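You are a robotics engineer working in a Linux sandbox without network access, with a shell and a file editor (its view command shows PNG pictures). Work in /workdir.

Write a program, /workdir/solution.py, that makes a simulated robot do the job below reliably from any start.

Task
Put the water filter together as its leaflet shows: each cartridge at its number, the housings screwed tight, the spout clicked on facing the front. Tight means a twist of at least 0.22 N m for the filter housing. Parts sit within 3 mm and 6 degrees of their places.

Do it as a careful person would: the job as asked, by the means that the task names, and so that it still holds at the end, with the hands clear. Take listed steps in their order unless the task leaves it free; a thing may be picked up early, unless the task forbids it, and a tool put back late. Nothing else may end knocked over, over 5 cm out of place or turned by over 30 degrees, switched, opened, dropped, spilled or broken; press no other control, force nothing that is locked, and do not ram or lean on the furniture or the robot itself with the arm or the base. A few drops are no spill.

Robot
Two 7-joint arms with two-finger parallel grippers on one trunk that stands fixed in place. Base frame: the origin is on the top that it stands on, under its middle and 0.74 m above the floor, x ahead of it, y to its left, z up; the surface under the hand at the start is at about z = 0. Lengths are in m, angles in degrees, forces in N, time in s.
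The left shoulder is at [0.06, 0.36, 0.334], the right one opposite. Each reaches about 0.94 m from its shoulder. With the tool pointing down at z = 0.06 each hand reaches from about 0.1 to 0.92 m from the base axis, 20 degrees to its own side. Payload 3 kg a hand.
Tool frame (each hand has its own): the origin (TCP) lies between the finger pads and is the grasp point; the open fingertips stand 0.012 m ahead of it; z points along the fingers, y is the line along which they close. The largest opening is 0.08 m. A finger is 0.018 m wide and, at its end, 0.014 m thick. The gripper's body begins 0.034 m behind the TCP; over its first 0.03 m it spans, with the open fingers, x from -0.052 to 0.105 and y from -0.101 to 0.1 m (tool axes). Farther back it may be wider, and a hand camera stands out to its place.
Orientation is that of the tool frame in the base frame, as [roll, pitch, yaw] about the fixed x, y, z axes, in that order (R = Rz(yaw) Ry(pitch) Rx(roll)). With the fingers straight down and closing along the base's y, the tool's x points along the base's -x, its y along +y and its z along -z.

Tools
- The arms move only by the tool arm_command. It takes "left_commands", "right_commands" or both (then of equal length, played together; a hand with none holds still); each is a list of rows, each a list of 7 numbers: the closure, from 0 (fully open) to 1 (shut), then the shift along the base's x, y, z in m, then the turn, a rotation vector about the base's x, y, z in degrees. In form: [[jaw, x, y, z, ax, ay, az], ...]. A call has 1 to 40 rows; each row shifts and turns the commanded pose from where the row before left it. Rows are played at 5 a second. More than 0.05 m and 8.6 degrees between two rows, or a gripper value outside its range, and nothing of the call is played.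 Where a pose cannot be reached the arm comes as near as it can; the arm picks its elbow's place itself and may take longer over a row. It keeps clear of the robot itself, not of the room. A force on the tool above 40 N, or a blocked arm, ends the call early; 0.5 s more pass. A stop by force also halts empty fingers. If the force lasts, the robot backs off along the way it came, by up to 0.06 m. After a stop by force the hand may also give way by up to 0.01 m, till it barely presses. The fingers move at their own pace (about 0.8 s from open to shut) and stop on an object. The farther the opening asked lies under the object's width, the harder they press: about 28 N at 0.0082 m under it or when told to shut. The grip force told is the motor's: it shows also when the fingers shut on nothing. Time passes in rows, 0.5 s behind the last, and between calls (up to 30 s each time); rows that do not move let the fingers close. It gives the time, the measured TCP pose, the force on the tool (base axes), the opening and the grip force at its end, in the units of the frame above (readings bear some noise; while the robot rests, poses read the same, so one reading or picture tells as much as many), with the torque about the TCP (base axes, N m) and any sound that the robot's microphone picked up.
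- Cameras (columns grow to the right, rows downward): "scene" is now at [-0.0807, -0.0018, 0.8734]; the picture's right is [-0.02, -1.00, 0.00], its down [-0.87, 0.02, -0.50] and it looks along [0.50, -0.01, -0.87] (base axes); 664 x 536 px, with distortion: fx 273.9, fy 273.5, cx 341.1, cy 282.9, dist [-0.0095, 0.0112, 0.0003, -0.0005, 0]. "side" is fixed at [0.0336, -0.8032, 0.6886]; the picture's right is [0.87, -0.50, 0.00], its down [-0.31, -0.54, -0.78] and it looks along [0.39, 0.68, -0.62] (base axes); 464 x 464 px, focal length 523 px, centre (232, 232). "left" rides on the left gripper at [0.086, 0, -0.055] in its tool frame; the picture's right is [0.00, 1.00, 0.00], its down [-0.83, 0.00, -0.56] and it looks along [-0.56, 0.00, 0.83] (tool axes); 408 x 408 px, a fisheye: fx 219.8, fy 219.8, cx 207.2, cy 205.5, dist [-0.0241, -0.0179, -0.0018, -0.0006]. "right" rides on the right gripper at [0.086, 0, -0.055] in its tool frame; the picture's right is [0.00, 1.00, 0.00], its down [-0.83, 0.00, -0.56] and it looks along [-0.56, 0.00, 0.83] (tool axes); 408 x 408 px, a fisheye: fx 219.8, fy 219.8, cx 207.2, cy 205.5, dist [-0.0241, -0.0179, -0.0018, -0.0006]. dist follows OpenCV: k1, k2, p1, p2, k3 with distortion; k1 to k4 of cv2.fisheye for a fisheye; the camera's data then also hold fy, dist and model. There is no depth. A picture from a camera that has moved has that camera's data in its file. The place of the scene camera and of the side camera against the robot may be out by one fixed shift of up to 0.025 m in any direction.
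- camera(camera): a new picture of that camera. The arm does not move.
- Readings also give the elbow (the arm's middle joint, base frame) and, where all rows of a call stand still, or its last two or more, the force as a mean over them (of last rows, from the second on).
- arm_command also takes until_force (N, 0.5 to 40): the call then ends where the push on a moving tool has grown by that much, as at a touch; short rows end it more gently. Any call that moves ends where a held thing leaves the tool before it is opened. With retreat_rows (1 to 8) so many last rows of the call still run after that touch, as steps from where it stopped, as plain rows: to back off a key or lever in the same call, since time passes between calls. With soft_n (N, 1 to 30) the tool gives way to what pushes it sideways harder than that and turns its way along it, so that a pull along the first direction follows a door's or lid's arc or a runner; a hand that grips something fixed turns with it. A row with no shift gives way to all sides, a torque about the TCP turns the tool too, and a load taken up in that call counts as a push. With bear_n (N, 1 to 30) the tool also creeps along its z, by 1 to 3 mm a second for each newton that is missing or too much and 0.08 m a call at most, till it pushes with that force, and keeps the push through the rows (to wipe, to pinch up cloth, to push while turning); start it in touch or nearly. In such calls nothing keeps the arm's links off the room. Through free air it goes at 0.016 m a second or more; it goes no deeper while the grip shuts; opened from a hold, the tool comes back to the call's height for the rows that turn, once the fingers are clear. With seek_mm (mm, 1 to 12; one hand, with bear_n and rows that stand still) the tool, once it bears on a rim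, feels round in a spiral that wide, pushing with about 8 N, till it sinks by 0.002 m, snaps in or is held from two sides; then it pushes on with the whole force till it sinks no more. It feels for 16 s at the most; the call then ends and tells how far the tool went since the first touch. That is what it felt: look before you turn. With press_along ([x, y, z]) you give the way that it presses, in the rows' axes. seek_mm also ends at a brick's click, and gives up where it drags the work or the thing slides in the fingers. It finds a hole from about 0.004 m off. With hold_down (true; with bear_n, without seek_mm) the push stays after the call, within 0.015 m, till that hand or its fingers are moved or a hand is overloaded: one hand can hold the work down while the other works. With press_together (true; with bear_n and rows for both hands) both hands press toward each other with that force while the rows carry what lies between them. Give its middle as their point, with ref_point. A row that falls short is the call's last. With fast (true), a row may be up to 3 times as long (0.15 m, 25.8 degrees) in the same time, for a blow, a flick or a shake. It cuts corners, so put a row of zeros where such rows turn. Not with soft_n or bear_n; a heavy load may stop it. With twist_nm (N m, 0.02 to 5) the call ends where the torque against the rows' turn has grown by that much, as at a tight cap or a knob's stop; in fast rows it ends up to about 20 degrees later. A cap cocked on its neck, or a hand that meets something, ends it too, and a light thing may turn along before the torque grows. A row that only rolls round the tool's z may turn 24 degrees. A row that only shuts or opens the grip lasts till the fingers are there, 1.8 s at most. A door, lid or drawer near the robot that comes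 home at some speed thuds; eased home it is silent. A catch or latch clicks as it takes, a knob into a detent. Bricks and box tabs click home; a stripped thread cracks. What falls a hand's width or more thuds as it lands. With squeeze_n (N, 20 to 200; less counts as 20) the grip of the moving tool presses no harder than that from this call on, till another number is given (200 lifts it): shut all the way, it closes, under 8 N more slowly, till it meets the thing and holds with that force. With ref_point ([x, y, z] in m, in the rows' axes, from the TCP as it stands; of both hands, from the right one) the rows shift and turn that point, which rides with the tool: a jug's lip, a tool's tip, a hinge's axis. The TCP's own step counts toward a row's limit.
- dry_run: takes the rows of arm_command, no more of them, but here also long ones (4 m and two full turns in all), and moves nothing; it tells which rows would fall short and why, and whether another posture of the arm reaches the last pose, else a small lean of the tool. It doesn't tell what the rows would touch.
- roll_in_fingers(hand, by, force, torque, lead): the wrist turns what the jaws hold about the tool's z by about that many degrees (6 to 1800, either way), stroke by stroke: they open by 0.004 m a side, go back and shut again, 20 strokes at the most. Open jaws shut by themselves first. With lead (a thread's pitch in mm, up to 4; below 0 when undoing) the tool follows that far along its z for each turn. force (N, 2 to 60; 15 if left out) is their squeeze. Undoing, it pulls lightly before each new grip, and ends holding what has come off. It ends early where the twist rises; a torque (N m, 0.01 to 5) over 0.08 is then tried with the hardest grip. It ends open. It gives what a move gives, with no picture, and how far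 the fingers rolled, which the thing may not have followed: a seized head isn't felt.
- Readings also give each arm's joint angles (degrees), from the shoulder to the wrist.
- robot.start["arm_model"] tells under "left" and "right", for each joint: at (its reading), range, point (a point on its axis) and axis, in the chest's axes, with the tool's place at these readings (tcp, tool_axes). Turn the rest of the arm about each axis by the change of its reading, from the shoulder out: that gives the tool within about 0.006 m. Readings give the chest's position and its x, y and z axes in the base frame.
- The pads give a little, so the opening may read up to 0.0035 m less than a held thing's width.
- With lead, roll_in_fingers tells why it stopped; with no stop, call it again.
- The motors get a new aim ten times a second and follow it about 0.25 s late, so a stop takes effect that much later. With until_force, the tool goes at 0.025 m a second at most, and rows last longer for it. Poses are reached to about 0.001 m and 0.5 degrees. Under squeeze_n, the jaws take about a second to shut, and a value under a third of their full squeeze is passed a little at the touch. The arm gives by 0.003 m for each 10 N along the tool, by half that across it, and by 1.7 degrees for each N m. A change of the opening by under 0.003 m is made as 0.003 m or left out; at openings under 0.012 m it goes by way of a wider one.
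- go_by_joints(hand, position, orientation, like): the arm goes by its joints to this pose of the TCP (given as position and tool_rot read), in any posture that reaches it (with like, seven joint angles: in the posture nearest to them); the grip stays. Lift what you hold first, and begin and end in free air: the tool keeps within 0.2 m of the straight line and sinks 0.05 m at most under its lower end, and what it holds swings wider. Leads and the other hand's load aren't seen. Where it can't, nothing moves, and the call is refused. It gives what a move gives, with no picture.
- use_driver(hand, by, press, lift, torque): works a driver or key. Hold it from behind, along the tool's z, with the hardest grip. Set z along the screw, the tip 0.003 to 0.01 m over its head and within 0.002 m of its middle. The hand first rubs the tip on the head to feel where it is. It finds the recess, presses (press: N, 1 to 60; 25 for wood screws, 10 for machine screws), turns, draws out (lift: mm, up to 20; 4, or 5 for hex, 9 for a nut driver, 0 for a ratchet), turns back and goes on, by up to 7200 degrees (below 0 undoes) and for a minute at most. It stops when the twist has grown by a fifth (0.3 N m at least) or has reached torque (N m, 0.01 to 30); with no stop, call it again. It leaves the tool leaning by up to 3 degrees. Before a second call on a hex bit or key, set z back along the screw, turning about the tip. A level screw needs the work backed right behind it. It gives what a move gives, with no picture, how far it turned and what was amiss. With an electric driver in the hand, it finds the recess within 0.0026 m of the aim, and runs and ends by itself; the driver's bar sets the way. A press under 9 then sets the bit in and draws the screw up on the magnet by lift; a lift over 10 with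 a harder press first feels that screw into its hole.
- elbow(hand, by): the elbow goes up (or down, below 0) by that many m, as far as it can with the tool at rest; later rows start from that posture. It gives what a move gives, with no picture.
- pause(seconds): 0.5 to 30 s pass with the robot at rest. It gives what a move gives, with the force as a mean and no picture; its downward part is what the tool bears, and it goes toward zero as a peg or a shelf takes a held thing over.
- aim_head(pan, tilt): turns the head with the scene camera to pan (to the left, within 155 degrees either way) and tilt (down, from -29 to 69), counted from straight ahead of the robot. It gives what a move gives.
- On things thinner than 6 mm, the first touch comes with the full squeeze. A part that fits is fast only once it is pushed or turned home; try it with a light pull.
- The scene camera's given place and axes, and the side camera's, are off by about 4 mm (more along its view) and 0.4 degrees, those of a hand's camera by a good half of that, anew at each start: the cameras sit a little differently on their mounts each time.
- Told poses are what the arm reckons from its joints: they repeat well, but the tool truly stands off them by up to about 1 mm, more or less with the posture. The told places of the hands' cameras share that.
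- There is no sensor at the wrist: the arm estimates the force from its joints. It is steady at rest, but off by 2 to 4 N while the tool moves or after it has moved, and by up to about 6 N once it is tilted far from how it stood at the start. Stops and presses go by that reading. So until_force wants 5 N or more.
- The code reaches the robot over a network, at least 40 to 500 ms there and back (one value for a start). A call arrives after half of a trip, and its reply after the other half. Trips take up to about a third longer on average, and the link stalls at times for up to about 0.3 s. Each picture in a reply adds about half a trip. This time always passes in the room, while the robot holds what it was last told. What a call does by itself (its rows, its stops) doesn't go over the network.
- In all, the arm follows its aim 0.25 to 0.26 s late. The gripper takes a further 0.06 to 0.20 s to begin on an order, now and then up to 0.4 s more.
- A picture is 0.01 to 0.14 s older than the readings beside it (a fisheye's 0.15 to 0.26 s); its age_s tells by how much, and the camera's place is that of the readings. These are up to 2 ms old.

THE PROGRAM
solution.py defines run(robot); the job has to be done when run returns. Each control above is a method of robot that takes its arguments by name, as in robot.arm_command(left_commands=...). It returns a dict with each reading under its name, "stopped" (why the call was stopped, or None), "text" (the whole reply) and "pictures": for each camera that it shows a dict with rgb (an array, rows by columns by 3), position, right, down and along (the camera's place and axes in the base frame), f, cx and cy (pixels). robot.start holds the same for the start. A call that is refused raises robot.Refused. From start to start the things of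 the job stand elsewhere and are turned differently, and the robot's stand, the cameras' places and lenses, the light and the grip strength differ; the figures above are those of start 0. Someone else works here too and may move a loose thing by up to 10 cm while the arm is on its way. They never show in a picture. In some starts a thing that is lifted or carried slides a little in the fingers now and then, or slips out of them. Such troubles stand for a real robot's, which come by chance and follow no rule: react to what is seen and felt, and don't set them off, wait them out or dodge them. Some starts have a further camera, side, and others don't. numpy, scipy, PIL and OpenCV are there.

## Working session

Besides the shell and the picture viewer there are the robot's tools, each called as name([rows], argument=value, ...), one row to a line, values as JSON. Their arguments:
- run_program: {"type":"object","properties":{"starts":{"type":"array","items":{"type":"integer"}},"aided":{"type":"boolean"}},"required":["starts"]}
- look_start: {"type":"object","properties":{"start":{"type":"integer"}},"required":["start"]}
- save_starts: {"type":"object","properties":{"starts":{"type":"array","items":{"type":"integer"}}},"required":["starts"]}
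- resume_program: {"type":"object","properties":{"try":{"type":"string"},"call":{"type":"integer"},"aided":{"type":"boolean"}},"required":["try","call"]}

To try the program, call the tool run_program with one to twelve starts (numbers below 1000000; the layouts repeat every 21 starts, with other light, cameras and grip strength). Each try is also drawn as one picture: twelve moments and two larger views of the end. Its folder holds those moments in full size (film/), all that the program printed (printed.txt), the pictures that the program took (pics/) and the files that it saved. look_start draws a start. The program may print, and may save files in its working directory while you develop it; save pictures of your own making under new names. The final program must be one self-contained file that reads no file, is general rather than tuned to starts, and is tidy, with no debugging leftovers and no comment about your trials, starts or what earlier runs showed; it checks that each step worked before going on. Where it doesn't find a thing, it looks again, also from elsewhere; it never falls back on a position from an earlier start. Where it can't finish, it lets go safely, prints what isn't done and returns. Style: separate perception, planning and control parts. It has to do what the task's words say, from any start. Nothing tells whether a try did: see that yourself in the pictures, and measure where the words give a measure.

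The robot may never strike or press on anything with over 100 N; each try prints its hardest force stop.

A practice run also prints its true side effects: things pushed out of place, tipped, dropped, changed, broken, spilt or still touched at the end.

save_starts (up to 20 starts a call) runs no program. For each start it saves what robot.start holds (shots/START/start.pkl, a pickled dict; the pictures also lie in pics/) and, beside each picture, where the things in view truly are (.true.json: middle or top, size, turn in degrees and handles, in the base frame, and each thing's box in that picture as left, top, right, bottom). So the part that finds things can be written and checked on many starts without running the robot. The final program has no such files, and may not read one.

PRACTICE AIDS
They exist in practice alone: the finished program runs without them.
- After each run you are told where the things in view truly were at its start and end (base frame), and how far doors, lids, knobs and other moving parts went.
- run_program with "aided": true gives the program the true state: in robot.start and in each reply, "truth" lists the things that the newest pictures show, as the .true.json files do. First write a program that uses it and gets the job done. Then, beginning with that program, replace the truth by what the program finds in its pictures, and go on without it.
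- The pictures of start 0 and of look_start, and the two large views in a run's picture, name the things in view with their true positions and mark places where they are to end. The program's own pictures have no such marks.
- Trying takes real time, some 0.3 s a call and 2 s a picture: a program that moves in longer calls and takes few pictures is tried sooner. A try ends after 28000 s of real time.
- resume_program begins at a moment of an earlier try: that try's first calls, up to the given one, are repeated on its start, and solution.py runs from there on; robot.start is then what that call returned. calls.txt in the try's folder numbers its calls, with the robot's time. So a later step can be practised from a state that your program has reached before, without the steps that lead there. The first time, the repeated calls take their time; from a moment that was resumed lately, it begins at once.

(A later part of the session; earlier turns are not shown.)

```bash
cd /workdir && ls && wc -l src/* && cat build.sh && cat src/a_geometry.py src/b_things.py
```

```text
__pycache__
build.sh
dev
last.sh
pics
runs
shots
solution.py
src
start0
truth_all.txt
util_truth.py
v
  162 src/a_geometry.py
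  211 src/b_things.py
  125 src/c_robot.py
  458 src/d_perception.py
  441 src/e_planning.py
  314 src/f_control.py
  243 src/g_job.py
 1954 total
#!/bin/bash
cd /workdir; cat src/[a-z]_*.py "$@" > solution.py; python -m py_compile solution.py && wc -l solution.py
"""Assembles the water filter: rings, cartridges, caps, housings, spout.

The file has five parts: geometry, the models of things and robot, perception, planning and control,
followed by the job itself. Lengths are in metres, angles in degrees, poses are 4 x 4 matrices.
"""
import contextlib
import copy
import functools
import itertools

import cv2
import numpy as np
from scipy.spatial import ConvexHull
from scipy.spatial.transform import Rotation

HANDS = ("left", "right")
X, Y, Z = np.eye(3)


class Setback(Exception):
    """A step did not work out; it may be tried again."""


class Lost(Setback):
    """Something is not where it was believed to be, so the table has to be looked over again."""


# ======================================================================================
# Geometry
# ======================================================================================

def shift(*offset):
    pose = np.eye(4)
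    pose[:3, 3] = np.ravel(offset)
    return pose


def turn(axis, degrees=1.0):
    pose = np.eye(4)
    pose[:3, :3] = Rotation.from_rotvec(np.multiply(axis, degrees), degrees=True).as_matrix()
    return pose


def frame(position, axes):
    pose = shift(position)
    pose[:3, :3] = axes
    return pose


def inverse(pose):
    return frame(-pose[:3, 3] @ pose[:3, :3], pose[:3, :3].T)


def carry(pose, points):
    """Points moved by one pose, or by each of a stack of poses."""
    offset = pose[:3, 3] if pose.ndim == 2 else pose[:, None, :3, 3]
    return points @ np.swapaxes(pose[..., :3, :3], -1, -2) + offset


def length(vectors):
    return np.sqrt(np.einsum("...i,...i", vectors, vectors))


def unit(vectors):
    return vectors / (length(vectors)[..., None] + 1e-12)


def angle_between(a, b):
    return np.degrees(np.arccos(np.clip(unit(a) @ unit(b), -1, 1)))


def heading(vector):
    return np.degrees(np.arctan2(vector[1], vector[0]))


def rotation_vectors(rotations):
    """Axis times angle, in radians, for a stack of rotation matrices."""
    sines = (rotations[:, (2, 0, 1), (1, 2, 0)] - rotations[:, (1, 2, 0), (2, 0, 1)]) / 2
    return unit(sines) * np.arctan2(length(sines), (np.trace(rotations, axis1=1, axis2=2) - 1) / 2)[:, None]


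def step_between(start, goal):
    """Shift and rotation vector, in the base's axes, that lead from one pose to another."""
    rotation = Rotation.from_matrix(goal[:3, :3] @ start[:3, :3].T)
    return np.r_[goal[:3, 3] - start[:3, 3], rotation.as_rotvec(degrees=True)]


def stepped(pose, step):
    return frame(pose[:3, 3] + step[:3], turn(step[3:])[:3, :3] @ pose[:3, :3])


def pointing_down(yaw, tilt=0.0):
    """Tool orientation: fingers down, then tilted about their closing line, then turned about z."""
    return turn(Z, yaw) @ turn(Y, 180 + tilt)


def ramp(values, start, end):
    """0 at start, 1 at end, level beyond."""
    return np.clip((values - start) / (end - start), 0, 1)


def ring_of(count):
    angles = np.arange(count) * 2 * np.pi / count
    return np.c_[np.cos(angles), np.sin(angles), np.zeros(count)]


class Block:
    def __init__(self, low, high, axes=np.eye(3)):
        self.middle, self.half, self.axes = np.add(low, high) / 2, np.abs(np.subtract(high, low)) / 2, axes

    def distance(self, points):
        excess = np.abs(points @ self.axes - self.middle) - self.half
        deepest = np.maximum(np.maximum(excess[..., 0], excess[..., 1]), excess[..., 2])
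        return length(np.maximum(excess, 0)) + np.minimum(deepest, 0)

    def skin(self):
        lattice = np.array(list(itertools.product(np.linspace(-1, 1, 9), repeat=3)))
        return (self.middle + self.half * lattice[(np.abs(lattice) == 1).sum(1) >= 2]) @ self.axes.T


class Drum:
    """An upright cylinder, or a tube where a bore is given."""

    def __init__(self, radius, bottom, top, at=(0.0, 0.0), bore=None):
        self.radius, self.bottom, self.top, self.at, self.bore = radius, bottom, top, at, bore

    def distance(self, points):
        reach = np.hypot(points[..., 0] - self.at[0], points[..., 1] - self.at[1])
        side = reach - self.radius if self.bore is None else np.maximum(reach - self.radius, self.bore - reach)
        end = np.maximum(self.bottom - points[..., 2], points[..., 2] - self.top)
        return np.hypot(np.maximum(side, 0), np.maximum(end, 0)) + np.minimum(np.maximum(side, end), 0)

    def skin(self):
        return np.vstack([ring_of(16) * self.radius + (*self.at, z) for z in (self.bottom, self.top)])


class Rod:
    def __init__(self, start, end, radius):
        self.start, self.span, self.radius = np.array(start), np.subtract(end, start), radius

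    def distance(self, points):
        offset = points - self.start
        share = np.clip(offset @ self.span / (self.span @ self.span), 0, 1)
        return length(offset - share[..., None] * self.span) - self.radius

    def skin(self):
        star = np.vstack([np.eye(3), -np.eye(3)]) * self.radius
        return np.vstack([self.start + star, self.start + self.span + star])


class Hull:
    def __init__(self, corners):
        self.planes = np.unique(ConvexHull(corners).equations.round(6), axis=0)

    def distance(self, points):
        return (points @ self.planes[:, :3].T + self.planes[:, 3]).max(-1)


def nearest_surface(solids, points):
    return np.min([solid.distance(points) for solid in solids], axis=0)


# ======================================================================================
# Models of the things
# ======================================================================================

# Weights of red, green and blue under which a surface is brighter than what lies around it.
TONES = {"red": (1, -1, 0), "orange": (1, 0, -1), "wood": (1, 0, -1), "green": (-0.5, 1, -0.5), "blue": (-1, 0, 1),
         "white": (0.33, 0.33, 0.33), "black": (-0.33, -0.33, -0.33), "steel": (0, 0, 0)}
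OUTLINE = np.dtype([("point", float, 3), ("tangent", float, 3), ("radius", float), ("side", float),
                    ("tone", float, 3), ("silhouette", bool)])


def outline(points, tangents, colour, radius=0.0, sides=(1, -1), silhouette=True):
    """Samples of a curve, thickened by a radius, whose borders show as edges in a picture."""
    samples = np.zeros((len(sides), len(points)), OUTLINE)
    samples["point"], samples["tangent"], samples["radius"] = points, unit(np.asarray(tangents, float)), radius
    samples["side"], samples["tone"], samples["silhouette"] = np.array(sides)[:, None], TONES[colour], silhouette
    return samples.ravel()


def rim(radius, z, colour, rounding=0.0, at=(0.0, 0.0), count=32, **options):
    spokes = ring_of(count)
    return outline(spokes * (radius - rounding) + (*at, z), np.cross(Z, spokes), colour, rounding, **options)


def flanks(radius, bottom, top, colour, at=(0.0, 0.0)):
    count = max(2, round((top - bottom) / 0.005))
    return outline(np.linspace((*at, bottom), (*at, top), count), Z, colour, radius)


def border(corners, colour, spacing=0.005, closed=True, inset=0.003):
    """The straight edges of a flat patch whose corners run anticlockwise as seen by the camera."""
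    corners, edges = np.array(corners, float), []
    for start, end in zip(corners, np.roll(corners, -1, 0) if closed else corners[1:]):
        along, count = unit(end - start), max(2, round(np.linalg.norm(end - start) / spacing))
        points = np.linspace(start + inset * along, end - inset * along, count)
        edges.append(outline(points, along, colour, sides=(1,), silhouette=False))
    return np.concatenate(edges)


def rectangle(x, y, z, depth, width):
    return [(x + a * depth / 2, y + b * width / 2, z) for a, b in ((-1, -1), (1, -1), (1, 1), (-1, 1))]


def filling(radius, bottom, top, levels, at=(0.0, 0.0)):
    """Points inside an upright cylinder."""
    spokes = np.vstack([ring_of(6), np.zeros(3)]) * radius
    return np.vstack([spokes + (*at, z) for z in np.linspace(bottom, top, levels)])


def grid(xs, ys, z):
    return np.array([(x, y, z) for x in xs for y in ys])


class Kind:
    """What things of one sort have in common. The frame's origin is the middle of the foot, z points up."""

    def __init__(self, name, radius, height, solids, edges, colours, bounds=None, symmetric=True):
        self.name, self.radius, self.height, self.symmetric = name, radius, height, symmetric
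        self.solids, self.edges, self.colours = solids, np.concatenate(edges), colours
        self.bounds = Block(*(bounds or ((-radius, -radius, 0), (radius, radius, height))))
        self.middle = np.array([0, 0, height / 2])
        self.weight = sum(max(weight, 0) for _, _, weight in colours)
        self.skin = np.vstack([solid.skin() for solid in solids])


class Thing:
    def __init__(self, kind, pose):
        self.kind, self.pose = kind, pose

    @property
    def middle(self):
        return carry(self.pose, self.kind.middle)

    @property
    def lean(self):
        return angle_between(self.pose[:3, 2], Z)

    def distance(self, points):
        local = carry(inverse(self.pose), points)
        distance = self.kind.bounds.distance(local)
        near = distance < 0.06
        if near.any():
            distance[near] = nearest_surface(self.kind.solids, local[near])
        return distance


DECK = 0.038
NECK_RADIUS, NECK_TOP, PEG_TOP = 0.0203, 0.054, 0.060
NECKS = [(0.0, 0.09), (0.0, 0.0), (0.0, -0.09)]
NIPPLE, NIPPLE_TOP = (0.0, -0.155), 0.052
BODY_MIDDLE = -0.022
LABEL_X = -0.0408
RING_RADIUS, RING_WALL = 0.0235, 0.0025
REST_TOP = 0.018
LEAFLET_AXES = turn(Y, 27)[:3, :3]
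SPOUT_TUBE = np.array([(-0.011, 0, 0.051), (-0.03, 0, 0.055), (-0.043, 0, 0.058), (-0.054, 0, 0.055),
                       (-0.058, 0, 0.049), (-0.06, 0, 0.04)])


def base_kind():
    """Its origin lies under the middle neck; the labels face -x."""
    raised = [Drum(NECK_RADIUS, DECK, NECK_TOP, at, bore=0.0175) for at in NECKS]
    raised += [Drum(0.005, DECK, PEG_TOP, at) for at in NECKS] + [Drum(0.005, DECK, NIPPLE_TOP, NIPPLE)]
    low, high = (-0.055, BODY_MIDDLE - 0.16, 0), (0.055, BODY_MIDDLE + 0.16, DECK)
    inlet = Block((-0.008, high[1], 0.01), (0.008, high[1] + 0.014, 0.028))
    edges = [border(rectangle(0, BODY_MIDDLE, DECK - 0.003, 0.1096, 0.3196), "white", 0.012, inset=0.01),
             border(rectangle(LABEL_X, NECKS[1][1], DECK, 0.0162, 0.0366), "green", 0.003),
             border(rectangle(LABEL_X, NECKS[2][1], DECK, 0.0162, 0.0366), "black", 0.003)]
    edges += [rim(0.0175, NECK_TOP, "black", at=at, sides=(1,), silhouette=False) for at in NECKS]
    colours = [("white", grid((0.045,), np.linspace(-0.17, 0.13, 11), DECK), 1),
               ("white", grid((-0.04, 0), (-0.172, -0.13, -0.045, 0.045, 0.128), DECK), 1),
               ("green", grid((LABEL_X,), NECKS[1][1] + np.array([-0.012, 0.012]), DECK), 0.5),
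               ("white", grid((LABEL_X,), NECKS[2][1] + np.array([-0.013, 0.013]), DECK), -0.5),
               ("white", grid((-0.085, 0.085), np.linspace(-0.17, 0.13, 7), 0.02), -0.5)]
    return Kind("base", 0.19, PEG_TOP, [Block(low, high), inlet] + raised, edges, colours,
                bounds=(low, (0.055, high[1] + 0.014, PEG_TOP)), symmetric=False)


def leaflet_kind():
    """Its origin is the middle of its lower edge; the printed face looks along -x."""
    def on_face(across, up):
        return grid((0,), across, 0) + up * LEAFLET_AXES[:, 2]

    solids = [Block((0, -0.21, 0), (0.012, 0.21, 0.297), LEAFLET_AXES), Block((0.12, -0.21, 0), (0.195, 0.21, 0.25))]
    corners = np.vstack([on_face((0.21,), 0.12), on_face((0.21, -0.21), 0), on_face((-0.21,), 0.12)])
    across = np.linspace(-0.195, 0.195, 9)
    colours = [("white", np.vstack([on_face(across, up) for up in (0.01, 0.04, 0.08)]), 1),
               ("white", grid((-0.02,), across, 0), -0.6), ("white", grid((0.0, 0.02), (-0.235, 0.235), 0), -0.4)]
    return Kind("leaflet", 0.22, 0.265, solids, [border(corners, "white", 0.015, closed=False, inset=0.01)], colours,
                bounds=((0, -0.21, 0), (0.195, 0.21, 0.265)), symmetric=False)


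def rest_kind():
    solids = [Block((-0.105, -0.011, 0), (0.105, 0.011, REST_TOP))]
    solids += [Block((x - 0.008, -0.035, 0), (x + 0.008, 0.035, 0.008)) for x in (-0.095, 0.095)]
    colours = [("wood", grid(np.linspace(-0.1, 0.1, 17), (-0.005, 0.005), REST_TOP), 1),
               ("wood", grid((-0.095, 0.095), (-0.028, 0.028), 0.006), 0.3)]
    return Kind("rest", 0.11, REST_TOP, solids, [border(rectangle(0, 0, REST_TOP, 0.21, 0.022), "wood", 0.01)], colours,
                bounds=((-0.105, -0.035, 0), (0.105, 0.035, REST_TOP)), symmetric=False)


def ring_kind():
    outer = RING_RADIUS + RING_WALL
    return Kind("ring", outer, 2 * RING_WALL, [Drum(outer, 0, 2 * RING_WALL, bore=RING_RADIUS - RING_WALL)],
                [rim(outer, RING_WALL, "red", RING_WALL, silhouette=False)],
                [("red", ring_of(24) * RING_RADIUS + RING_WALL * Z, 1)])


def cartridge_kind(number, colour):
    radius, height = 0.0168, 0.095
    side = "steel" if colour == "white" else colour
    edges = [flanks(radius, 0.004, height - 0.004, side), rim(radius, 0, side), rim(radius, height, colour),
             rim(0.0065, height, "black", count=14, sides=(1,), silhouette=False)]
    around = np.vstack([ring_of(8) * 0.036 + z * Z for z in (0.01, height - 0.01)])
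    colours = [(colour, filling(0.012, 0.006, height - 0.006, 6), 1), (colour, around, -0.8)]
    if colour == "white":
        colours.append((colour, ring_of(8) * 0.012 + height * Z, 1))
    return Kind(f"cartridge {number}", radius, height, [Drum(radius, 0, height)], edges, colours)


def cap_kind():
    radius, height = 0.0197, 0.014
    edges = [flanks(radius, 0.003, height - 0.003, "orange"), rim(radius, 0, "orange"), rim(radius, height, "orange")]
    return Kind("cap", radius, height, [Drum(radius, 0, height)], edges, [("orange", filling(0.016, 0.003, 0.011, 2), 1)])


def housing_kind():
    radius, band, height = 0.026, 0.025, 0.104
    solids = [Drum(radius, 0, 0.012), Drum(0.0235, 0, height), Drum(band, 0.076, 0.1)]
    edges = [rim(radius, 0, "blue"), flanks(radius, 0.002, 0.01, "blue"), flanks(band, 0.079, 0.097, "blue"),
             rim(band, 0.076, "blue", sides=(1,), silhouette=False), rim(band, 0.1, "blue"), rim(0.022, height, "blue")]
    colours = [("blue", filling(0.02, 0.08, 0.098, 3), 1), ("blue", ring_of(10) * 0.0235 + 0.006 * Z, 0.5),
               ("glass", filling(0.016, 0.025, 0.06, 3), 0.5)]
    return Kind("housing", radius, height, solids, edges, colours)


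def spout_kind():
    """Its tube points along -x."""
    solids = [Drum(0.0147, 0, 0.015), Drum(0.0108, 0, 0.063)]
    solids += [Rod(start, end, 0.00375) for start, end in zip(SPOUT_TUBE, SPOUT_TUBE[1:])]
    tube = np.vstack([np.linspace(start, end, 3, endpoint=False) for start, end in zip(SPOUT_TUBE, SPOUT_TUBE[1:])])
    edges = [rim(0.0147, 0, "steel", count=14), flanks(0.0147, 0.002, 0.012, "steel"), flanks(0.0108, 0.03, 0.058, "steel"),
             outline(tube, np.gradient(tube, axis=0), "steel", 0.00375)]
    edges += [rim(radius, z, "steel", count=18, sides=(1,), silhouette=False) for radius, z in ((0.0145, 0.0147), (0.0082, 0.0628))]
    colours = [("steel", np.vstack([filling(0.011, 0.004, 0.012, 2), filling(0.007, 0.025, 0.058, 3)]), 1),
               ("steel", tube[2:], 1), ("steel", grid((0.035, -0.085), (-0.02, 0.02), 0.01), -0.5)]
    return Kind("spout", 0.015, 0.063, solids, edges, colours,
                bounds=((-0.064, -0.015, 0), (0.015, 0.015, 0.063)), symmetric=False)


BASE, LEAFLET, REST, RING, CAP, HOUSING, SPOUT = (
    base_kind(), leaflet_kind(), rest_kind(), ring_kind(), cap_kind(), housing_kind(), spout_kind())
LYING_SPOUTS = [shift(0, 0, 0.0128) @ turn(X, side * 94) @ shift(-SPOUT.middle) for side in (1, -1)]
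CARTRIDGES = [cartridge_kind(number + 1, colour) for number, colour in enumerate(("white", "green", "black"))]


class Seat:
    """Where a part belongs, in the base's frame, and from how far above it the part begins to engage."""

    def __init__(self, name, kind, at, floor, entry):
        self.name, self.kind, self.pose, self.entry = name, kind, shift(*at, floor), entry - floor


CARTRIDGE_TOP, CAP_TOP, THREAD_LENGTH, THREAD_PITCH = 0.133, 0.139, 0.009, 0.003
SEATS = ([Seat(f"ring {n}", RING, at, DECK, PEG_TOP) for n, at in enumerate(NECKS, 1)]
         + [Seat(kind.name, kind, at, DECK, PEG_TOP) for kind, at in zip(CARTRIDGES, NECKS)]
         + [Seat(f"cap {n}", CAP, at, CAP_TOP - CAP.height, CARTRIDGE_TOP) for n, at in enumerate(NECKS, 1)]
         + [Seat(f"housing {n}", HOUSING, at, DECK + RING.height, CAP_TOP) for n, at in enumerate(NECKS, 1)]
         + [Seat("spout", SPOUT, NIPPLE, DECK, NIPPLE_TOP)])
```

```bash
cd /workdir && cat src/c_robot.py src/e_planning.py
```

```text
# ======================================================================================
# Model of the robot
# ======================================================================================

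def row_of_balls(start, end, radius, count):
    return np.c_[np.linspace(start, end, count), np.full(count, radius)]


HAND_BALLS = np.vstack(
    [row_of_balls((x, -0.09, -0.045), (x, 0.09, -0.045), 0.012, 11) for x in (-0.011, 0.011)]
    + [row_of_balls((0, -0.076, -0.075), (0, 0.076, -0.075), 0.029, 7),
       row_of_balls((0, -0.06, -0.125), (0, 0.06, -0.125), 0.028, 2),
       row_of_balls((0.04, 0, -0.088), (0.075, 0, -0.075), 0.014, 3),
       row_of_balls((0.095, 0, -0.061), (0.095, 0, -0.061), 0.02, 1)]
    + [row_of_balls((-0.041, y, -0.054), (-0.041, y, -0.074), 0.013, 2) for y in (-0.008, 0.008)])
COARSE_HAND = np.vstack([row_of_balls((0, -0.076, -0.06), (0, 0.076, -0.06), 0.028, 5),
                         row_of_balls((0, -0.07, -0.105), (0, 0.07, -0.105), 0.03, 2),
                         [(-0.036, 0, -0.062, 0.022), (0.055, 0, -0.083, 0.018), (0.095, 0, -0.061, 0.02)]])
FINGER_BALLS = np.array([(x, y, z, 0.005) for x in (-0.0045, 0.0045)
                         for y, z in ((0.005, 0.007), (0.0115, 0.007), (0.005, -0.002), (0.014, -0.003),
                                      (0.007, -0.011), (0.019, -0.012), (0.025, -0.021), (0.014, -0.022))])
PEDESTAL = np.vstack([ring_of(12) * 0.073, ring_of(12) * 0.06 + 0.14 * Z, grid((-0.15,), (-0.05, 0.05), 0.09)]
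                     + [grid((x,), (-y, y), z) for x, y in ((0.008, 0.094), (-0.008, 0.095), (-0.15, 0.07))
                        for z in (0, 0.014)])
POST = [Drum(0.05, 0, 0.06), Block((-0.11, -0.028, 0.06), (0.075, 0.028, 0.115)),
        Rod((0, 0, 0.1), (-0.1, 0, 0.85), 0.018), Rod((-0.1, 0, 0.8), (-0.1, 0, 0.9), 0.09)]

STAND_BALLS = np.vstack([row_of_balls((0, 0, 0.02), (0, 0, 0.14), 0.075, 3), row_of_balls((-0.08, 0, 0.04), (-0.08, 0, 0.04), 0.09, 1)]
                        + [row_of_balls((0, y, 0.005), (-0.06, y, 0.005), 0.028, 3) for y in (-0.075, 0.075)])
POST_BALLS = np.vstack([row_of_balls((0, 0, 0.01), (0, 0, 0.05), 0.058, 2), row_of_balls((-0.1, 0, 0.1), (0.06, 0, 0.1), 0.035, 6),
                        row_of_balls((0, 0, 0.1), (-0.06, 0, 0.55), 0.025, 15)])


def finger_balls(gap):
    one = FINGER_BALLS + (0, gap / 2, 0, 0)
    return np.vstack([one, one * (1, -1, 1, 1)])


class Arm:
    """Kinematics of one arm, and its body as a set of balls."""

    def __init__(self, hand, start):
        model = start["arm_model"][hand]
        chest = frame(start["chest position"], np.transpose(start["chest axes"]))
        self.axis = unit(np.array(model["axis"]) @ chest[:3, :3].T)
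        self.point = carry(chest, np.array(model["point"]))
        self.at = np.array(model["at"])
        self.low, self.high = np.transpose(model["range"])
        self.tool = chest @ frame(model["tcp"], Rotation.from_matrix(np.transpose(model["tool_axes"])).as_matrix())
        self.roll_sense = np.sign(self.axis[6] @ self.tool[:3, 2])
        self.skew = np.cross(np.eye(3), self.axis[:, None])
        self.shoulder = self.point[1]
        self.pedestal = Hull(PEDESTAL + self.shoulder * (1, 1, 0))
        self.link_of_ball, self.balls = self._body()

    def _body(self):
        shoulder, elbow, wrist, side = self.point[1], self.point[3], self.point[4], self.axis
        upper = unit(self.point[2] - shoulder)
        fore = side[4] * np.sign(side[4] @ (wrist - elbow))
        tcp, along = self.tool[:3, 3], self.tool[:3, 2]
        body = [(0, shoulder - 0.075 * side[1], 0.056), (0, shoulder - 0.03 * side[1], 0.06),
                (0, shoulder - 0.06 * Z - 0.04 * side[1], 0.058), (0, shoulder - 0.12 * Z, 0.06),
                (0, shoulder - 0.17 * Z, 0.06),
                (1, shoulder + 0.03 * side[1], 0.058), (1, shoulder + 0.075 * side[1], 0.056),
                (1, shoulder + 0.06 * upper + 0.04 * side[1], 0.058), (1, shoulder + 0.12 * upper, 0.058),
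                (1, shoulder + 0.17 * upper, 0.058),
                (2, shoulder + 0.22 * upper, 0.06), (2, shoulder + 0.26 * upper, 0.055),
                (2, elbow + 0.02 * side[3], 0.055), (2, elbow + 0.06 * side[3], 0.053),
                (3, elbow - 0.02 * side[3], 0.055), (3, elbow - 0.06 * side[3], 0.053),
                (3, wrist - 0.33 * fore, 0.055), (3, wrist - 0.28 * fore, 0.057),
                (4, wrist - 0.22 * fore, 0.056), (4, wrist - 0.18 * fore + 0.04 * side[5], 0.046),
                (4, wrist - 0.125 * fore + 0.068 * side[5], 0.042), (4, wrist - 0.065 * fore + 0.078 * side[5], 0.044),
                (4, wrist + 0.03 * side[5], 0.052), (4, wrist + 0.08 * side[5], 0.05),
                (5, wrist - 0.008 * side[5], 0.052), (5, tcp - 0.245 * along, 0.047), (5, tcp - 0.2 * along, 0.047),
                (6, tcp - 0.165 * along, 0.046), (6, tcp - 0.135 * along, 0.046)]
        return np.array([b[0] for b in body]), np.array([[*b[1], b[2]] for b in body])

    def links(self, joints):
        angle = np.radians(np.atleast_2d(joints) - self.at)[..., None, None]
        rotation = np.eye(3) + np.sin(angle) * self.skew + (1 - np.cos(angle)) * (self.skew @ self.skew)
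        links = np.zeros(rotation.shape[:2] + (4, 4))
        links[..., :3, :3], links[..., 3, 3] = rotation, 1
        links[..., :3, 3] = self.point - (rotation @ self.point[..., None])[..., 0]
        for joint in range(1, 7):
            links[:, joint] = links[:, joint - 1] @ links[:, joint]
        return links

    def tool_poses(self, joints):
        return self.links(joints)[:, 6] @ self.tool

    def placed_balls(self, joints, tool_balls):
        """Middles (postures x balls x 3) and radii of the arm's balls, followed by those that ride on the tool."""
        links = self.links(joints)
        placed = [carry(links[:, link], self.balls[self.link_of_ball == link, :3]) for link in range(7)]
        placed.append(carry(links[:, 6] @ self.tool, tool_balls[:, :3]))
        return np.concatenate(placed, axis=1), np.r_[self.balls[:, 3], tool_balls[:, 3]]

    def solve(self, goals, joints, rounds=30, margin=5.0):
        """Postures that reach the goals by the least joint motion from the given ones, and which of them do."""
        solutions = np.array(np.atleast_2d(joints), float)
        goals = np.broadcast_to(goals, (len(solutions), 4, 4))
        low, high = self.low + margin, self.high - margin
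        open_cases, misses = np.arange(len(solutions)), np.zeros(len(solutions))
        for _ in range(rounds):
            joints = solutions[open_cases]
            links = self.links(joints)
            tool = links[:, 6] @ self.tool
            twist = rotation_vectors(goals[open_cases, :3, :3] @ tool[:, :3, :3].transpose(0, 2, 1))
            error = np.c_[goals[open_cases, :3, 3] - tool[:, :3, 3], 0.3 * twist]
            misses[open_cases] = size = np.linalg.norm(error, axis=1)
            axes = (links[..., :3, :3] @ self.axis[..., None])[..., 0]
            points = (links[..., :3, :3] @ self.point[..., None])[..., 0] + links[..., :3, 3]
            jacobian = np.concatenate([np.cross(axes, tool[:, None, :3, 3] - points), 0.3 * axes], -1)
            pull = (jacobian @ error[..., None])[..., 0]
            jacobian *= ~((joints <= low) & (pull < 0) | (joints >= high) & (pull > 0))[..., None]
            normal = jacobian.transpose(0, 2, 1) @ jacobian + (1e-5 + 0.05 * size ** 2)[:, None, None] * np.eye(6)
            change = np.degrees(jacobian @ np.linalg.solve(normal, error[..., None]))[..., 0]
            change *= np.minimum(1, 25 / (np.abs(change).max(1, keepdims=True) + 1e-9))
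            solutions[open_cases] = np.clip(joints + change, low, high)
            open_cases = open_cases[size > 3e-4]
            if not len(open_cases):
                break
        return solutions, misses < 1e-3


# ======================================================================================
# Planning
# ======================================================================================

CLUTTER_TOP = 0.115
WALLS = 0.78
LIFT = 0.15
CARRYING_HEIGHT = 0.17
PAD_TIP, PAD_HALF_WIDTH = 0.012, 0.009
STEEPEST = -0.4
CAUTIONS = (1.0, 0.7, 0.45)
SPINS = [turn(Z, yaw) for yaw in range(0, 360, 15)]
JOINT_WEIGHTS = np.array([1.0, 1.0, 1.0, 1.0, 0.8, 0.6, 0.35])
READY = np.array([10.0, -20.0, 0.0, 125.0, 0.0, 75.0, -45.0])


def grip_width(kind):
    return {RING: 2 * RING_WALL, SPOUT: 0.022}.get(kind, 2 * kind.radius)


def grip_opening(kind):
    return grip_width(kind) + 2 * {RING: 0.0045, SPOUT: 0.008}.get(kind, 0.009)


class Grip:
    """A way to hold a part: the tool's pose in the part's frame, and a cost."""

    def __init__(self, kind, tool, cost=0.0):
        self.kind, self.tool, self.cost = kind, tool, cost
        self.hand_balls = np.vstack([HAND_BALLS, finger_balls(grip_opening(kind))])
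        self.load_balls = load_balls(Thing(kind, inverse(tool)))

    @property
    def is_clear(self):
        """Whether the open hand gets into this grip without touching the part."""
        way = self.hand_balls[:, :3] - np.linspace(0, 0.06, 9)[:, None, None] * Z
        return (nearest_surface(self.kind.solids, carry(self.tool, way)) - self.hand_balls[:, 3]).min() > 0.002


def grip_across(kind, height, yaw, tilt, depth=0.003, cost=0.0):
    """The pads meet the part's axis at that height, `depth` ahead of the TCP."""
    return Grip(kind, shift(0, 0, height) @ pointing_down(yaw, tilt) @ shift(0, 0, -depth), cost)


def pad_drop(tilt, depth):
    """How far the lowest corner of a tilted pad lies under the point of contact."""
    return (PAD_TIP - depth) * np.cos(np.radians(tilt)) + PAD_HALF_WIDTH * abs(np.sin(np.radians(tilt)))


@functools.cache
def upright_grips(kind):
    """Grips on a standing part; those of a round part may be spun about its axis."""
    tilts = (0, 15, -15, 28, -28, 38, -38, 48, -48)
    if kind is RING:
        depth = PAD_TIP - RING_WALL + 0.0005
        return [Grip(RING, shift(0, side * RING_RADIUS, 0.0005 + pad_drop(tilt, depth)) @ pointing_down(0, tilt)
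                     @ shift(np.sign(tilt) * 0.005, 0, -depth), 12 * abs(tilt))
                for tilt in (0, 12, -12, 24, -24, 36, -36) for side in (1, -1)]
    if kind is CAP:
        return [grip_across(CAP, 0.0025 + pad_drop(tilt, 0.0065), 0, tilt, 0.0065, 4 * abs(tilt)) for tilt in tilts]
    if kind is SPOUT:
        grips = [grip_across(SPOUT, height, yaw, tilt, 0.005, 2 * abs(tilt) + 2 * abs(yaw % 180 - 90))
                 for height, tilt in ((0.047, 0), (0.047, 25), (0.047, -25), (0.047, 40), (0.047, -40), (0.03, 45),
                                      (0.03, -45)) for yaw in range(0, 360, 15)]
        return [grip for grip in grips if grip.is_clear]
    return [grip_across(kind, kind.height - 0.016, 0, tilt, cost=4 * abs(tilt)) for tilt in tilts]


def lying_grips(part):
    """Grips with a level closing line on a part that lies on its side, which still serve once it is stood up."""
    kind, upward = part.kind, heading(part.pose[2, :2])
    height, depth = (0.03, 0.0065) if kind is SPOUT else (kind.height - 0.018, 0.003)
    return [grip_across(kind, height, upward + yaw, side * tilt, depth, 3 * abs(tilt - 45))
            for tilt in (45, 35, 28, 55, 62) for yaw, side in ((0, 1), (180, -1))]


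def grips_on(part):
    return upright_grips(part.kind) if part.lean < 45 else lying_grips(part)


def load_balls(load):
    """Balls that cover a held part, in the frame in which its pose is given."""
    kind = load.kind
    if kind is RING:
        balls = np.c_[ring_of(10) * RING_RADIUS + RING_WALL * Z, np.full(10, 0.004)]
    else:
        radius = min(0.45 * kind.radius, kind.height / 2)
        levels = np.linspace(radius, kind.height - radius, int(kind.height / 0.02) + 1)
        balls = np.vstack([np.c_[ring_of(6) * (kind.radius - radius) + z * Z, np.full(6, radius)] for z in levels])
    if kind is SPOUT:
        balls = np.vstack([balls, np.c_[SPOUT_TUBE, np.full(len(SPOUT_TUBE), 0.005)]])
    return np.c_[carry(load.pose, balls[:, :3]), balls[:, 3]]


class Reach:
    """A tool pose at work with the straight ways in and out, and once planned the arm and its posture to start from."""

    def __init__(self, tool, way_in, way_out, hand_balls, cost=0.0, grip=None, part=None, target=None):
        self.tool, self.way_in, self.way_out, self.hand_balls, self.cost = tool, way_in, way_out, hand_balls, cost
        self.grip, self.part, self.target = grip, part, target
        self.hand = self.joints = None


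def back_way(tool, rise):
    """The way back along the fingers that rises by so much."""
    return tool[:3, 2] * rise / tool[2, 2]


def spun(pose, kind):
    return [pose @ spin for spin in SPINS] if kind.symmetric else [pose]


def pick_reaches(part, grips):
    poses = spun(part.pose, part.kind) if part.lean < 45 else [part.pose]
    tools = [(grip, pose @ grip.tool) for grip, pose in itertools.product(grips, poses)]
    return [Reach(tool, back_way(tool, LIFT), back_way(tool, LIFT), grip.hand_balls, grip.cost, grip, part)
            for grip, tool in tools if tool[2, 2] < STEEPEST]


def place_reaches(grip, targets):
    """Ways to set the held part straight down at one of the target poses."""
    tools = [(target, target @ grip.tool) for target in targets]
    return [Reach(tool, (CARRYING_HEIGHT - target[2, 3]) * Z, back_way(tool, max(0.07, LIFT + PAD_TIP - tool[2, 3])),
                  grip.hand_balls, grip=grip, target=target) for target, tool in tools if tool[2, 2] < STEEPEST]


def bare_reaches(tools, opening, rise):
    """Ways for the empty hand straight down to one of the tool poses."""
    return [Reach(tool, rise * Z, rise * Z, np.vstack([HAND_BALLS, finger_balls(opening)]), cost) for tool, cost in tools]


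def lookout(hand, side, turn_count=0):
    """A tool pose high above the table from which the hand's camera sees much of it; each turn has other ones."""
    x, yaw, tilt = ((0.46, 0, 22), (0.36, 25, 5), (0.52, -20, 30), (0.4, 0, 10))[turn_count % 4]
    sign = 1 if hand == "left" else -1
    return shift(x, sign * side, 0.36) @ pointing_down(sign * yaw, tilt)


def base_lookouts(base, arm):
    """Tool poses close above the base from which the camera sees it from three sides."""
    ahead = heading(base.middle - arm.shoulder)
    return [base.pose @ shift(*at, 0.18) @ pointing_down(ahead + yaw) for at, yaw in zip(NECKS, (45, -25, -95))]


def effort(start, end):
    return length((end - start) * JOINT_WEIGHTS)


class Workspace:
    """What one arm has to keep clear of while the other stands still, and the ways through it."""

    def __init__(self, hand, arms, postures, things, caution=1.0):
        other = HANDS[hand == "left"]
        self.hand, self.arm, self.now, self.things, self.caution = hand, arms[hand], postures[hand], things, caution
        self.pedestals = [self.arm.pedestal, arms[other].pedestal]
        middles, self.other_radii = arms[other].placed_balls(postures[other], COARSE_HAND)
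< truncated lines 282-306 >
...n(middles[:, outer], middles[:, :10], radii[:10]) - radii[outer] - 0.005,
                 between(middles[:, hand], middles[:, :21], radii[:21]) - radii[hand] - 0.025 * self.caution,
                 middles[:, 5:25, 2] - radii[5:25] - 0.06,
                 WALLS - np.abs(middles[:, 10:, :2]).max(-1) - radii[10:]]
        return np.concatenate(slack, axis=1).min(1)

    def travel_slack(self, joints, tool_balls):
        middles, radii = self.arm.placed_balls(joints, np.vstack([COARSE_HAND, tool_balls]))
        height = (middles[:, 5:, 2] - radii[5:]).min(1) - CLUTTER_TOP
        return np.c_[self.robot_slack(middles, radii), self.room_gap(middles, radii) - 0.02, height]

    def straight(self, start, goal, tool_balls, least):
        joints = np.linspace(start, goal, int(np.abs(goal - start).max() / 2) + 2)
        return all((self.travel_slack(part, tool_balls) >= least).all() for part in (joints[::5], joints))

    def route(self, goal, tool_balls):
        """Postures to pass through, by straight moves of the joints, from the present one to the goal."""
        least = np.minimum(0, self.travel_slack([self.now, goal], tool_balls).min(0) - 0.003)

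        def leg(start, end):
            if self.straight(start, end, tool_balls, least):
                return [end]
            spread = np.linspace(4, 35, 150)[:, None] / JOINT_WEIGHTS * self.random.normal(size=(150, 7))
            vias = start + self.random.uniform(0.15, 0.85, (150, 1)) * (end - start) + spread
            vias = np.clip(vias, self.arm.low + 8, self.arm.high - 8)
            vias = vias[(self.travel_slack(vias, tool_balls) > (0.005, 0.005, 0.04)).all(1)]
            for via in sorted(vias, key=lambda via: effort(start, via) + effort(via, end))[:25]:
                if self.straight(start, via, tool_balls, least) and self.straight(via, end, tool_balls, least):
                    return [via, end]
            return None

        direct = leg(self.now, goal)
        if direct:
            return direct
        for middle in (READY, (READY + goal) / 2, (READY + self.now) / 2):
            first, second = leg(self.now, middle), leg(middle, goal)
            if first and second:
                return first + second
        return None

    def hand_gaps(self, reaches):
        """The least distance from everything, on the way out of each reach, of the open hand and of what it picks up."""
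        def gaps_along(shares, balls_of):
            middles = np.concatenate([carry(reach.tool, balls_of(reach)[:, :3]) + np.outer(shares, reach.way_out)[:, None]
                                      for reach in reaches])
            return self.room_gap(middles, balls_of(reaches[0])[:, 3]).reshape(len(reaches), -1).min(1)

        gaps = gaps_along((0, 0.08, 0.16, 0.3, 0.5, 0.75, 1), lambda reach: reach.hand_balls)
        if reaches[0].part:
            gaps = np.minimum(gaps, gaps_along(np.linspace(0.1, 0.8, 6), lambda reach: reach.grip.load_balls) + 0.002)
        heights = [(carry(reach.tool, HAND_BALLS[:, :3])[:, 2] - HAND_BALLS[:, 3]).min() for reach in reaches]
        return np.minimum(gaps, np.array(heights) - 0.003)

    def follow(self, joints, tools, ways, balls):
        """Postures at the ends of straight ways from the tool poses, and the least slack on each."""
        slack, links = np.full(len(joints), np.inf), len(self.arm.balls)
        for share in (0, 0.2, 0.45, 0.7, 1):
            goals = tools.copy()
            goals[:, :3, 3] += share * ways
            joints, reached = self.arm.solve(goals, joints, rounds=8, margin=-9)
            middles, radii = self.arm.placed_balls(joints, balls)
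            limits = np.minimum(joints - self.arm.low, self.arm.high - joints).min(1)
            slack = np.min([slack, self.robot_slack(middles, radii), (limits - 3) * 0.003, np.where(reached, 1, -1),
                            self.room_gap(middles[:, :links], radii[:links]) - 0.015], axis=0)
        return joints, slack

    def workable(self, reaches, guesses=5, wanted=8):
        """The cheapest of the reaches that the arm can make, each with its posture, best first."""
        gaps = self.hand_gaps(reaches) if reaches else np.zeros(0)
        clear = np.flatnonzero(gaps >= 0.002)
        if not len(clear):
            return []
        index = np.repeat(clear, guesses + 2)
        starts = self.random.uniform(self.arm.low, self.arm.high, (len(clear), guesses + 2, 7))
        starts[:, :, 1:4] = (0, 0, 130) + 0.6 * (starts[:, :, 1:4] - (0, 0, 90))
        starts[:, 0], starts[:, 1, :6] = self.now, READY[:6]
        tools, ways_in, ways_out, costs = (np.array([getattr(reaches[i], name) for i in index])
                                           for name in ("tool", "way_in", "way_out", "cost"))
        halfway = tools.copy()
        halfway[:, :3, 3] += ways_in / 2
        joints, reached = self.arm.solve(halfway, starts.reshape(-1, 7))
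        costs = costs + 0.5 * effort(self.now, joints) + effort(READY, joints) + 12000 * np.maximum(0, 0.014 - gaps[index])
        order = [k for k in np.argsort(costs) if reached[k]]
        balls, options = np.vstack([COARSE_HAND, reaches[0].hand_balls[len(HAND_BALLS)::2]]), []
        while order and len(options) < wanted:
            batch, order = order[:5 * wanted + 10], order[5 * wanted + 10:]
            entry, slack_in = self.follow(joints[batch], tools[batch], ways_in[batch], balls)
            _, slack_out = self.follow(joints[batch], tools[batch], ways_out[batch], balls)
            for k, slack, posture in zip(batch, np.minimum(slack_in, slack_out), entry):
                if slack > 0:
                    option = copy.copy(reaches[index[k]])
                    option.hand, option.joints = self.hand, posture
                    option.cost = costs[k] + 3000 * max(0, 0.02 - slack)
                    options.append(option)
        return sorted(options, key=lambda option: option.cost)

    def free_roll(self, reach):
        """How far the last joint alone can turn the tool clockwise at the end of a reach, less a reserve."""
        arm = self.arm
        joints = arm.solve(reach.tool, reach.joints)[0] + np.outer(np.arange(0, 320, 10), arm.roll_sense * np.eye(7)[6])
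        slack = self.robot_slack(*arm.placed_balls(joints, COARSE_HAND))
        in_range = (joints[:, 6] > arm.low[6] + 5) & (joints[:, 6] < arm.high[6] - 5)
        return 10 * np.argmin(np.r_[(slack > 0) & in_range, False]) - 45


def fits(kind, seat):
    return seat is not None and seat.kind is kind


def cheapest(reaches):
    return min(filter(None, reaches), key=lambda reach: reach.cost, default=None)


class Planner:
    """Chooses the part, the arm, the grip and the posture for each move. The arm that is not in use is parked."""

    def __init__(self, scene, hands):
        self.scene, self.hands, self.failed, self.seatings = scene, hands, [], {}
        self.arms = {name: hand.arm for name, hand in hands.items()}
        self.parking = {name: arm.solve(lookout(name, 0.42), READY)[0][0] for name, arm in self.arms.items()}

    def workspace(self, hand, caution, ignored=()):
        things = [thing for thing in self.scene.things() if thing not in ignored]
        return Workspace(hand, self.arms, {**self.parking, hand: self.hands[hand].joints}, things, caution)

    def route(self, hand, goal):
        postures = {name: each.joints for name, each in self.hands.items()}
        load = self.hands[hand].load
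        balls = np.vstack([finger_balls(self.hands[hand].gap)] + ([load_balls(load)] if load else []))
        for caution in CAUTIONS:
            route = Workspace(hand, self.arms, postures, self.scene.things(), caution).route(goal, balls)
            if route:
                return route
        raise Setback(f"there is no clear way for the {hand} arm")

    def best(self, hand, reaches, caution, ignored=()):
        """The cheapest of the reaches that can be made; those like one that has failed cost more."""
        for reach, failed in itertools.product(reaches, self.failed):
            if failed.hand == hand and length(reach.tool[:3, 3] - failed.tool[:3, 3]) < 0.02:
                reach.cost += 300 * ramp(length(step_between(reach.tool, failed.tool)[3:]), 60, 10)
        return cheapest(self.workspace(hand, caution, ignored).workable(reaches))

    def best_at_any_caution(self, hands, reaches_for, ignored=()):
        for caution in CAUTIONS:
            reach = cheapest(self.best(hand, reaches_for(), caution, ignored) for hand in hands)
            if reach:
                return reach
        return None

    def out_of_the_way(self, part):
        """A part and its support do not count as obstacles to picking it up."""
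        return [part] + [thing for thing in self.scene.fixtures if thing.kind is REST and part.kind is RING]

    def is_clear(self, reach):
        ignored = self.out_of_the_way(reach.part) if reach.part else ()
        return self.workspace(reach.hand, 1.0, ignored).hand_gaps([reach])[0] > 0

    def seat_targets(self, seat):
        return spun(shift(0, 0, seat.entry + 0.004 if seat.kind is RING else 0) @ self.scene.place_of(seat), seat.kind)

    def seating(self, hand, grip, seat, caution):
        key = hand, grip.tool.tobytes(), caution
        if key not in self.seatings:
            self.seatings[key] = self.best(hand, place_reaches(grip, self.seat_targets(seat)), caution)
        return self.seatings[key]

    def direct_pick(self, part, seat, caution, ignored=()):
        """The best way to pick a part up in a grip in which it can be seated."""
        picks = []
        for hand in HANDS:
            grips = [copy.copy(grip) for grip in grips_on(part) if self.seating(hand, grip, seat, caution)]
            for grip in grips:
                grip.cost += self.seating(hand, grip, seat, caution).cost
            picks.append(self.best(hand, pick_reaches(part, grips), caution, self.out_of_the_way(part) + list(ignored)))
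        return cheapest(picks)

    def free_spots(self, ignored):
        """Roomy places on the table near the base, best first."""
        spots = grid(np.arange(0.16, 0.6, 0.02), np.arange(-0.5, 0.51, 0.02), 0.01)
        solids = [thing for thing in self.scene.things() if thing not in ignored] + POST
        room = np.minimum(nearest_surface(solids, spots),
                          nearest_surface([arm.pedestal for arm in self.arms.values()], spots) - 0.08)
        costs, chosen = 0.15 * length(spots - self.scene.base.middle) - np.minimum(room, 0.12), []
        for index in np.argsort(costs):
            if len(chosen) < 6 and room[index] > 0.07 and all(length(spots[index] - spot) > 0.08 for spot in chosen):
                chosen.append(spots[index] * (1, 1, 0))
        return chosen

    def staging(self, hand, grip, seat, caution, part=None):
        """A way to stand a part up on a free spot from where, if it is the one for the seat, it can be seated."""
        for spot in self.free_spots([]):
            reaches = place_reaches(grip, [shift(spot) @ spin for spin in SPINS])
            for _ in range(1 if grip.kind.symmetric else 4):
                reach = self.best(hand, reaches, caution, [part])
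                if not reach:
                    break
                if not fits(grip.kind, seat) or self.direct_pick(Thing(grip.kind, reach.target), seat, caution, [part]):
                    return reach
                reaches = [other for other in reaches if other.target[:3, 0] @ reach.target[:3, 0] < 0.8]
        return None

    def staged_pick(self, part, seat, caution):
        """The best way to pick a part up in a grip in which it can be stood up elsewhere."""
        grips = {hand: list(grips_on(part)) for hand in HANDS}
        for _ in range(12):
            pick = cheapest(self.best(hand, pick_reaches(part, grips[hand]), caution, self.out_of_the_way(part))
                            for hand in HANDS)
            if not pick or self.staging(pick.hand, pick.grip, seat, caution, part):
                return pick
            grips[pick.hand].remove(pick.grip)
        return None

    def clearing_pick(self, part, seat, caution):
        """The best way to pick up a neighbour that keeps the hands from a part, or else one that stands close to it."""
        neighbours = sorted((other for other in self.scene.loose if other is not part),
                            key=lambda other: length(other.middle - part.middle))[:3]

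        def frees(other):
            reaches, ignored = pick_reaches(part, grips_on(part)), self.out_of_the_way(part) + [other]
            return any(self.workspace(hand, caution, ignored).workable(reaches) for hand in HANDS)

        close = [other for other in neighbours if length(other.middle - part.middle) < 0.11]
        picks = (self.staged_pick(other, seat, caution) for other in [*filter(frees, neighbours), *close])
        return next(filter(None, picks), None)

    def next_pick(self, seat):
        """The best way to get a part for a seat; one that lies on that seat has to be the one."""
        parts, self.seatings = [part for part in self.scene.loose if part.kind is seat.kind], {}
        parts = [part for part in parts if length((part.middle - self.scene.place_of(seat)[:3, 3])[:2]) < 0.03] or parts
        for plan, caution in itertools.product((self.direct_pick, self.staged_pick, self.clearing_pick), CAUTIONS):
            pick = cheapest(plan(part, seat, caution) for part in parts)
            if pick:
                return pick
        raise Lost(f"no {seat.kind.name} is within reach")

    def next_place(self, hand, seat):
        """The way to seat what a hand holds, with True, or else to stand it up on the table, with False."""
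        load, self.seatings = self.hands[hand].load, {}
        grip = Grip(load.kind, inverse(load.pose))
        for seated, caution in itertools.product((True, False) if fits(load.kind, seat) else (False,), CAUTIONS):
            reach = (self.seating if seated else self.staging)(hand, grip, seat, caution)
            if reach:
                return reach, seated
        raise Setback(f"there is no place for the {load.kind.name}")

    def screwing(self, point, opening):
        """An upright reach for a point, from which the wrist has the longest clockwise stroke, and that stroke."""
        tools = [(shift(point) @ spin @ pointing_down(0), 0) for spin in SPINS[::2]]
        for caution in CAUTIONS:
            found = []
            for hand in HANDS:
                space = self.workspace(hand, caution)
                for reach in space.workable(bare_reaches(tools, opening, 0.09), wanted=30):
                    stroke = space.free_roll(reach)
                    reach.cost += 300 * sum(failed.hand == hand for failed in self.failed[-2:])
                    found += [(reach.cost + 1e5 / stroke, reach, stroke)] if stroke > 50 else []
            if found:
                return min(found, key=lambda option: option[0])[1:]
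        raise Setback("no hand can turn the housing")
```

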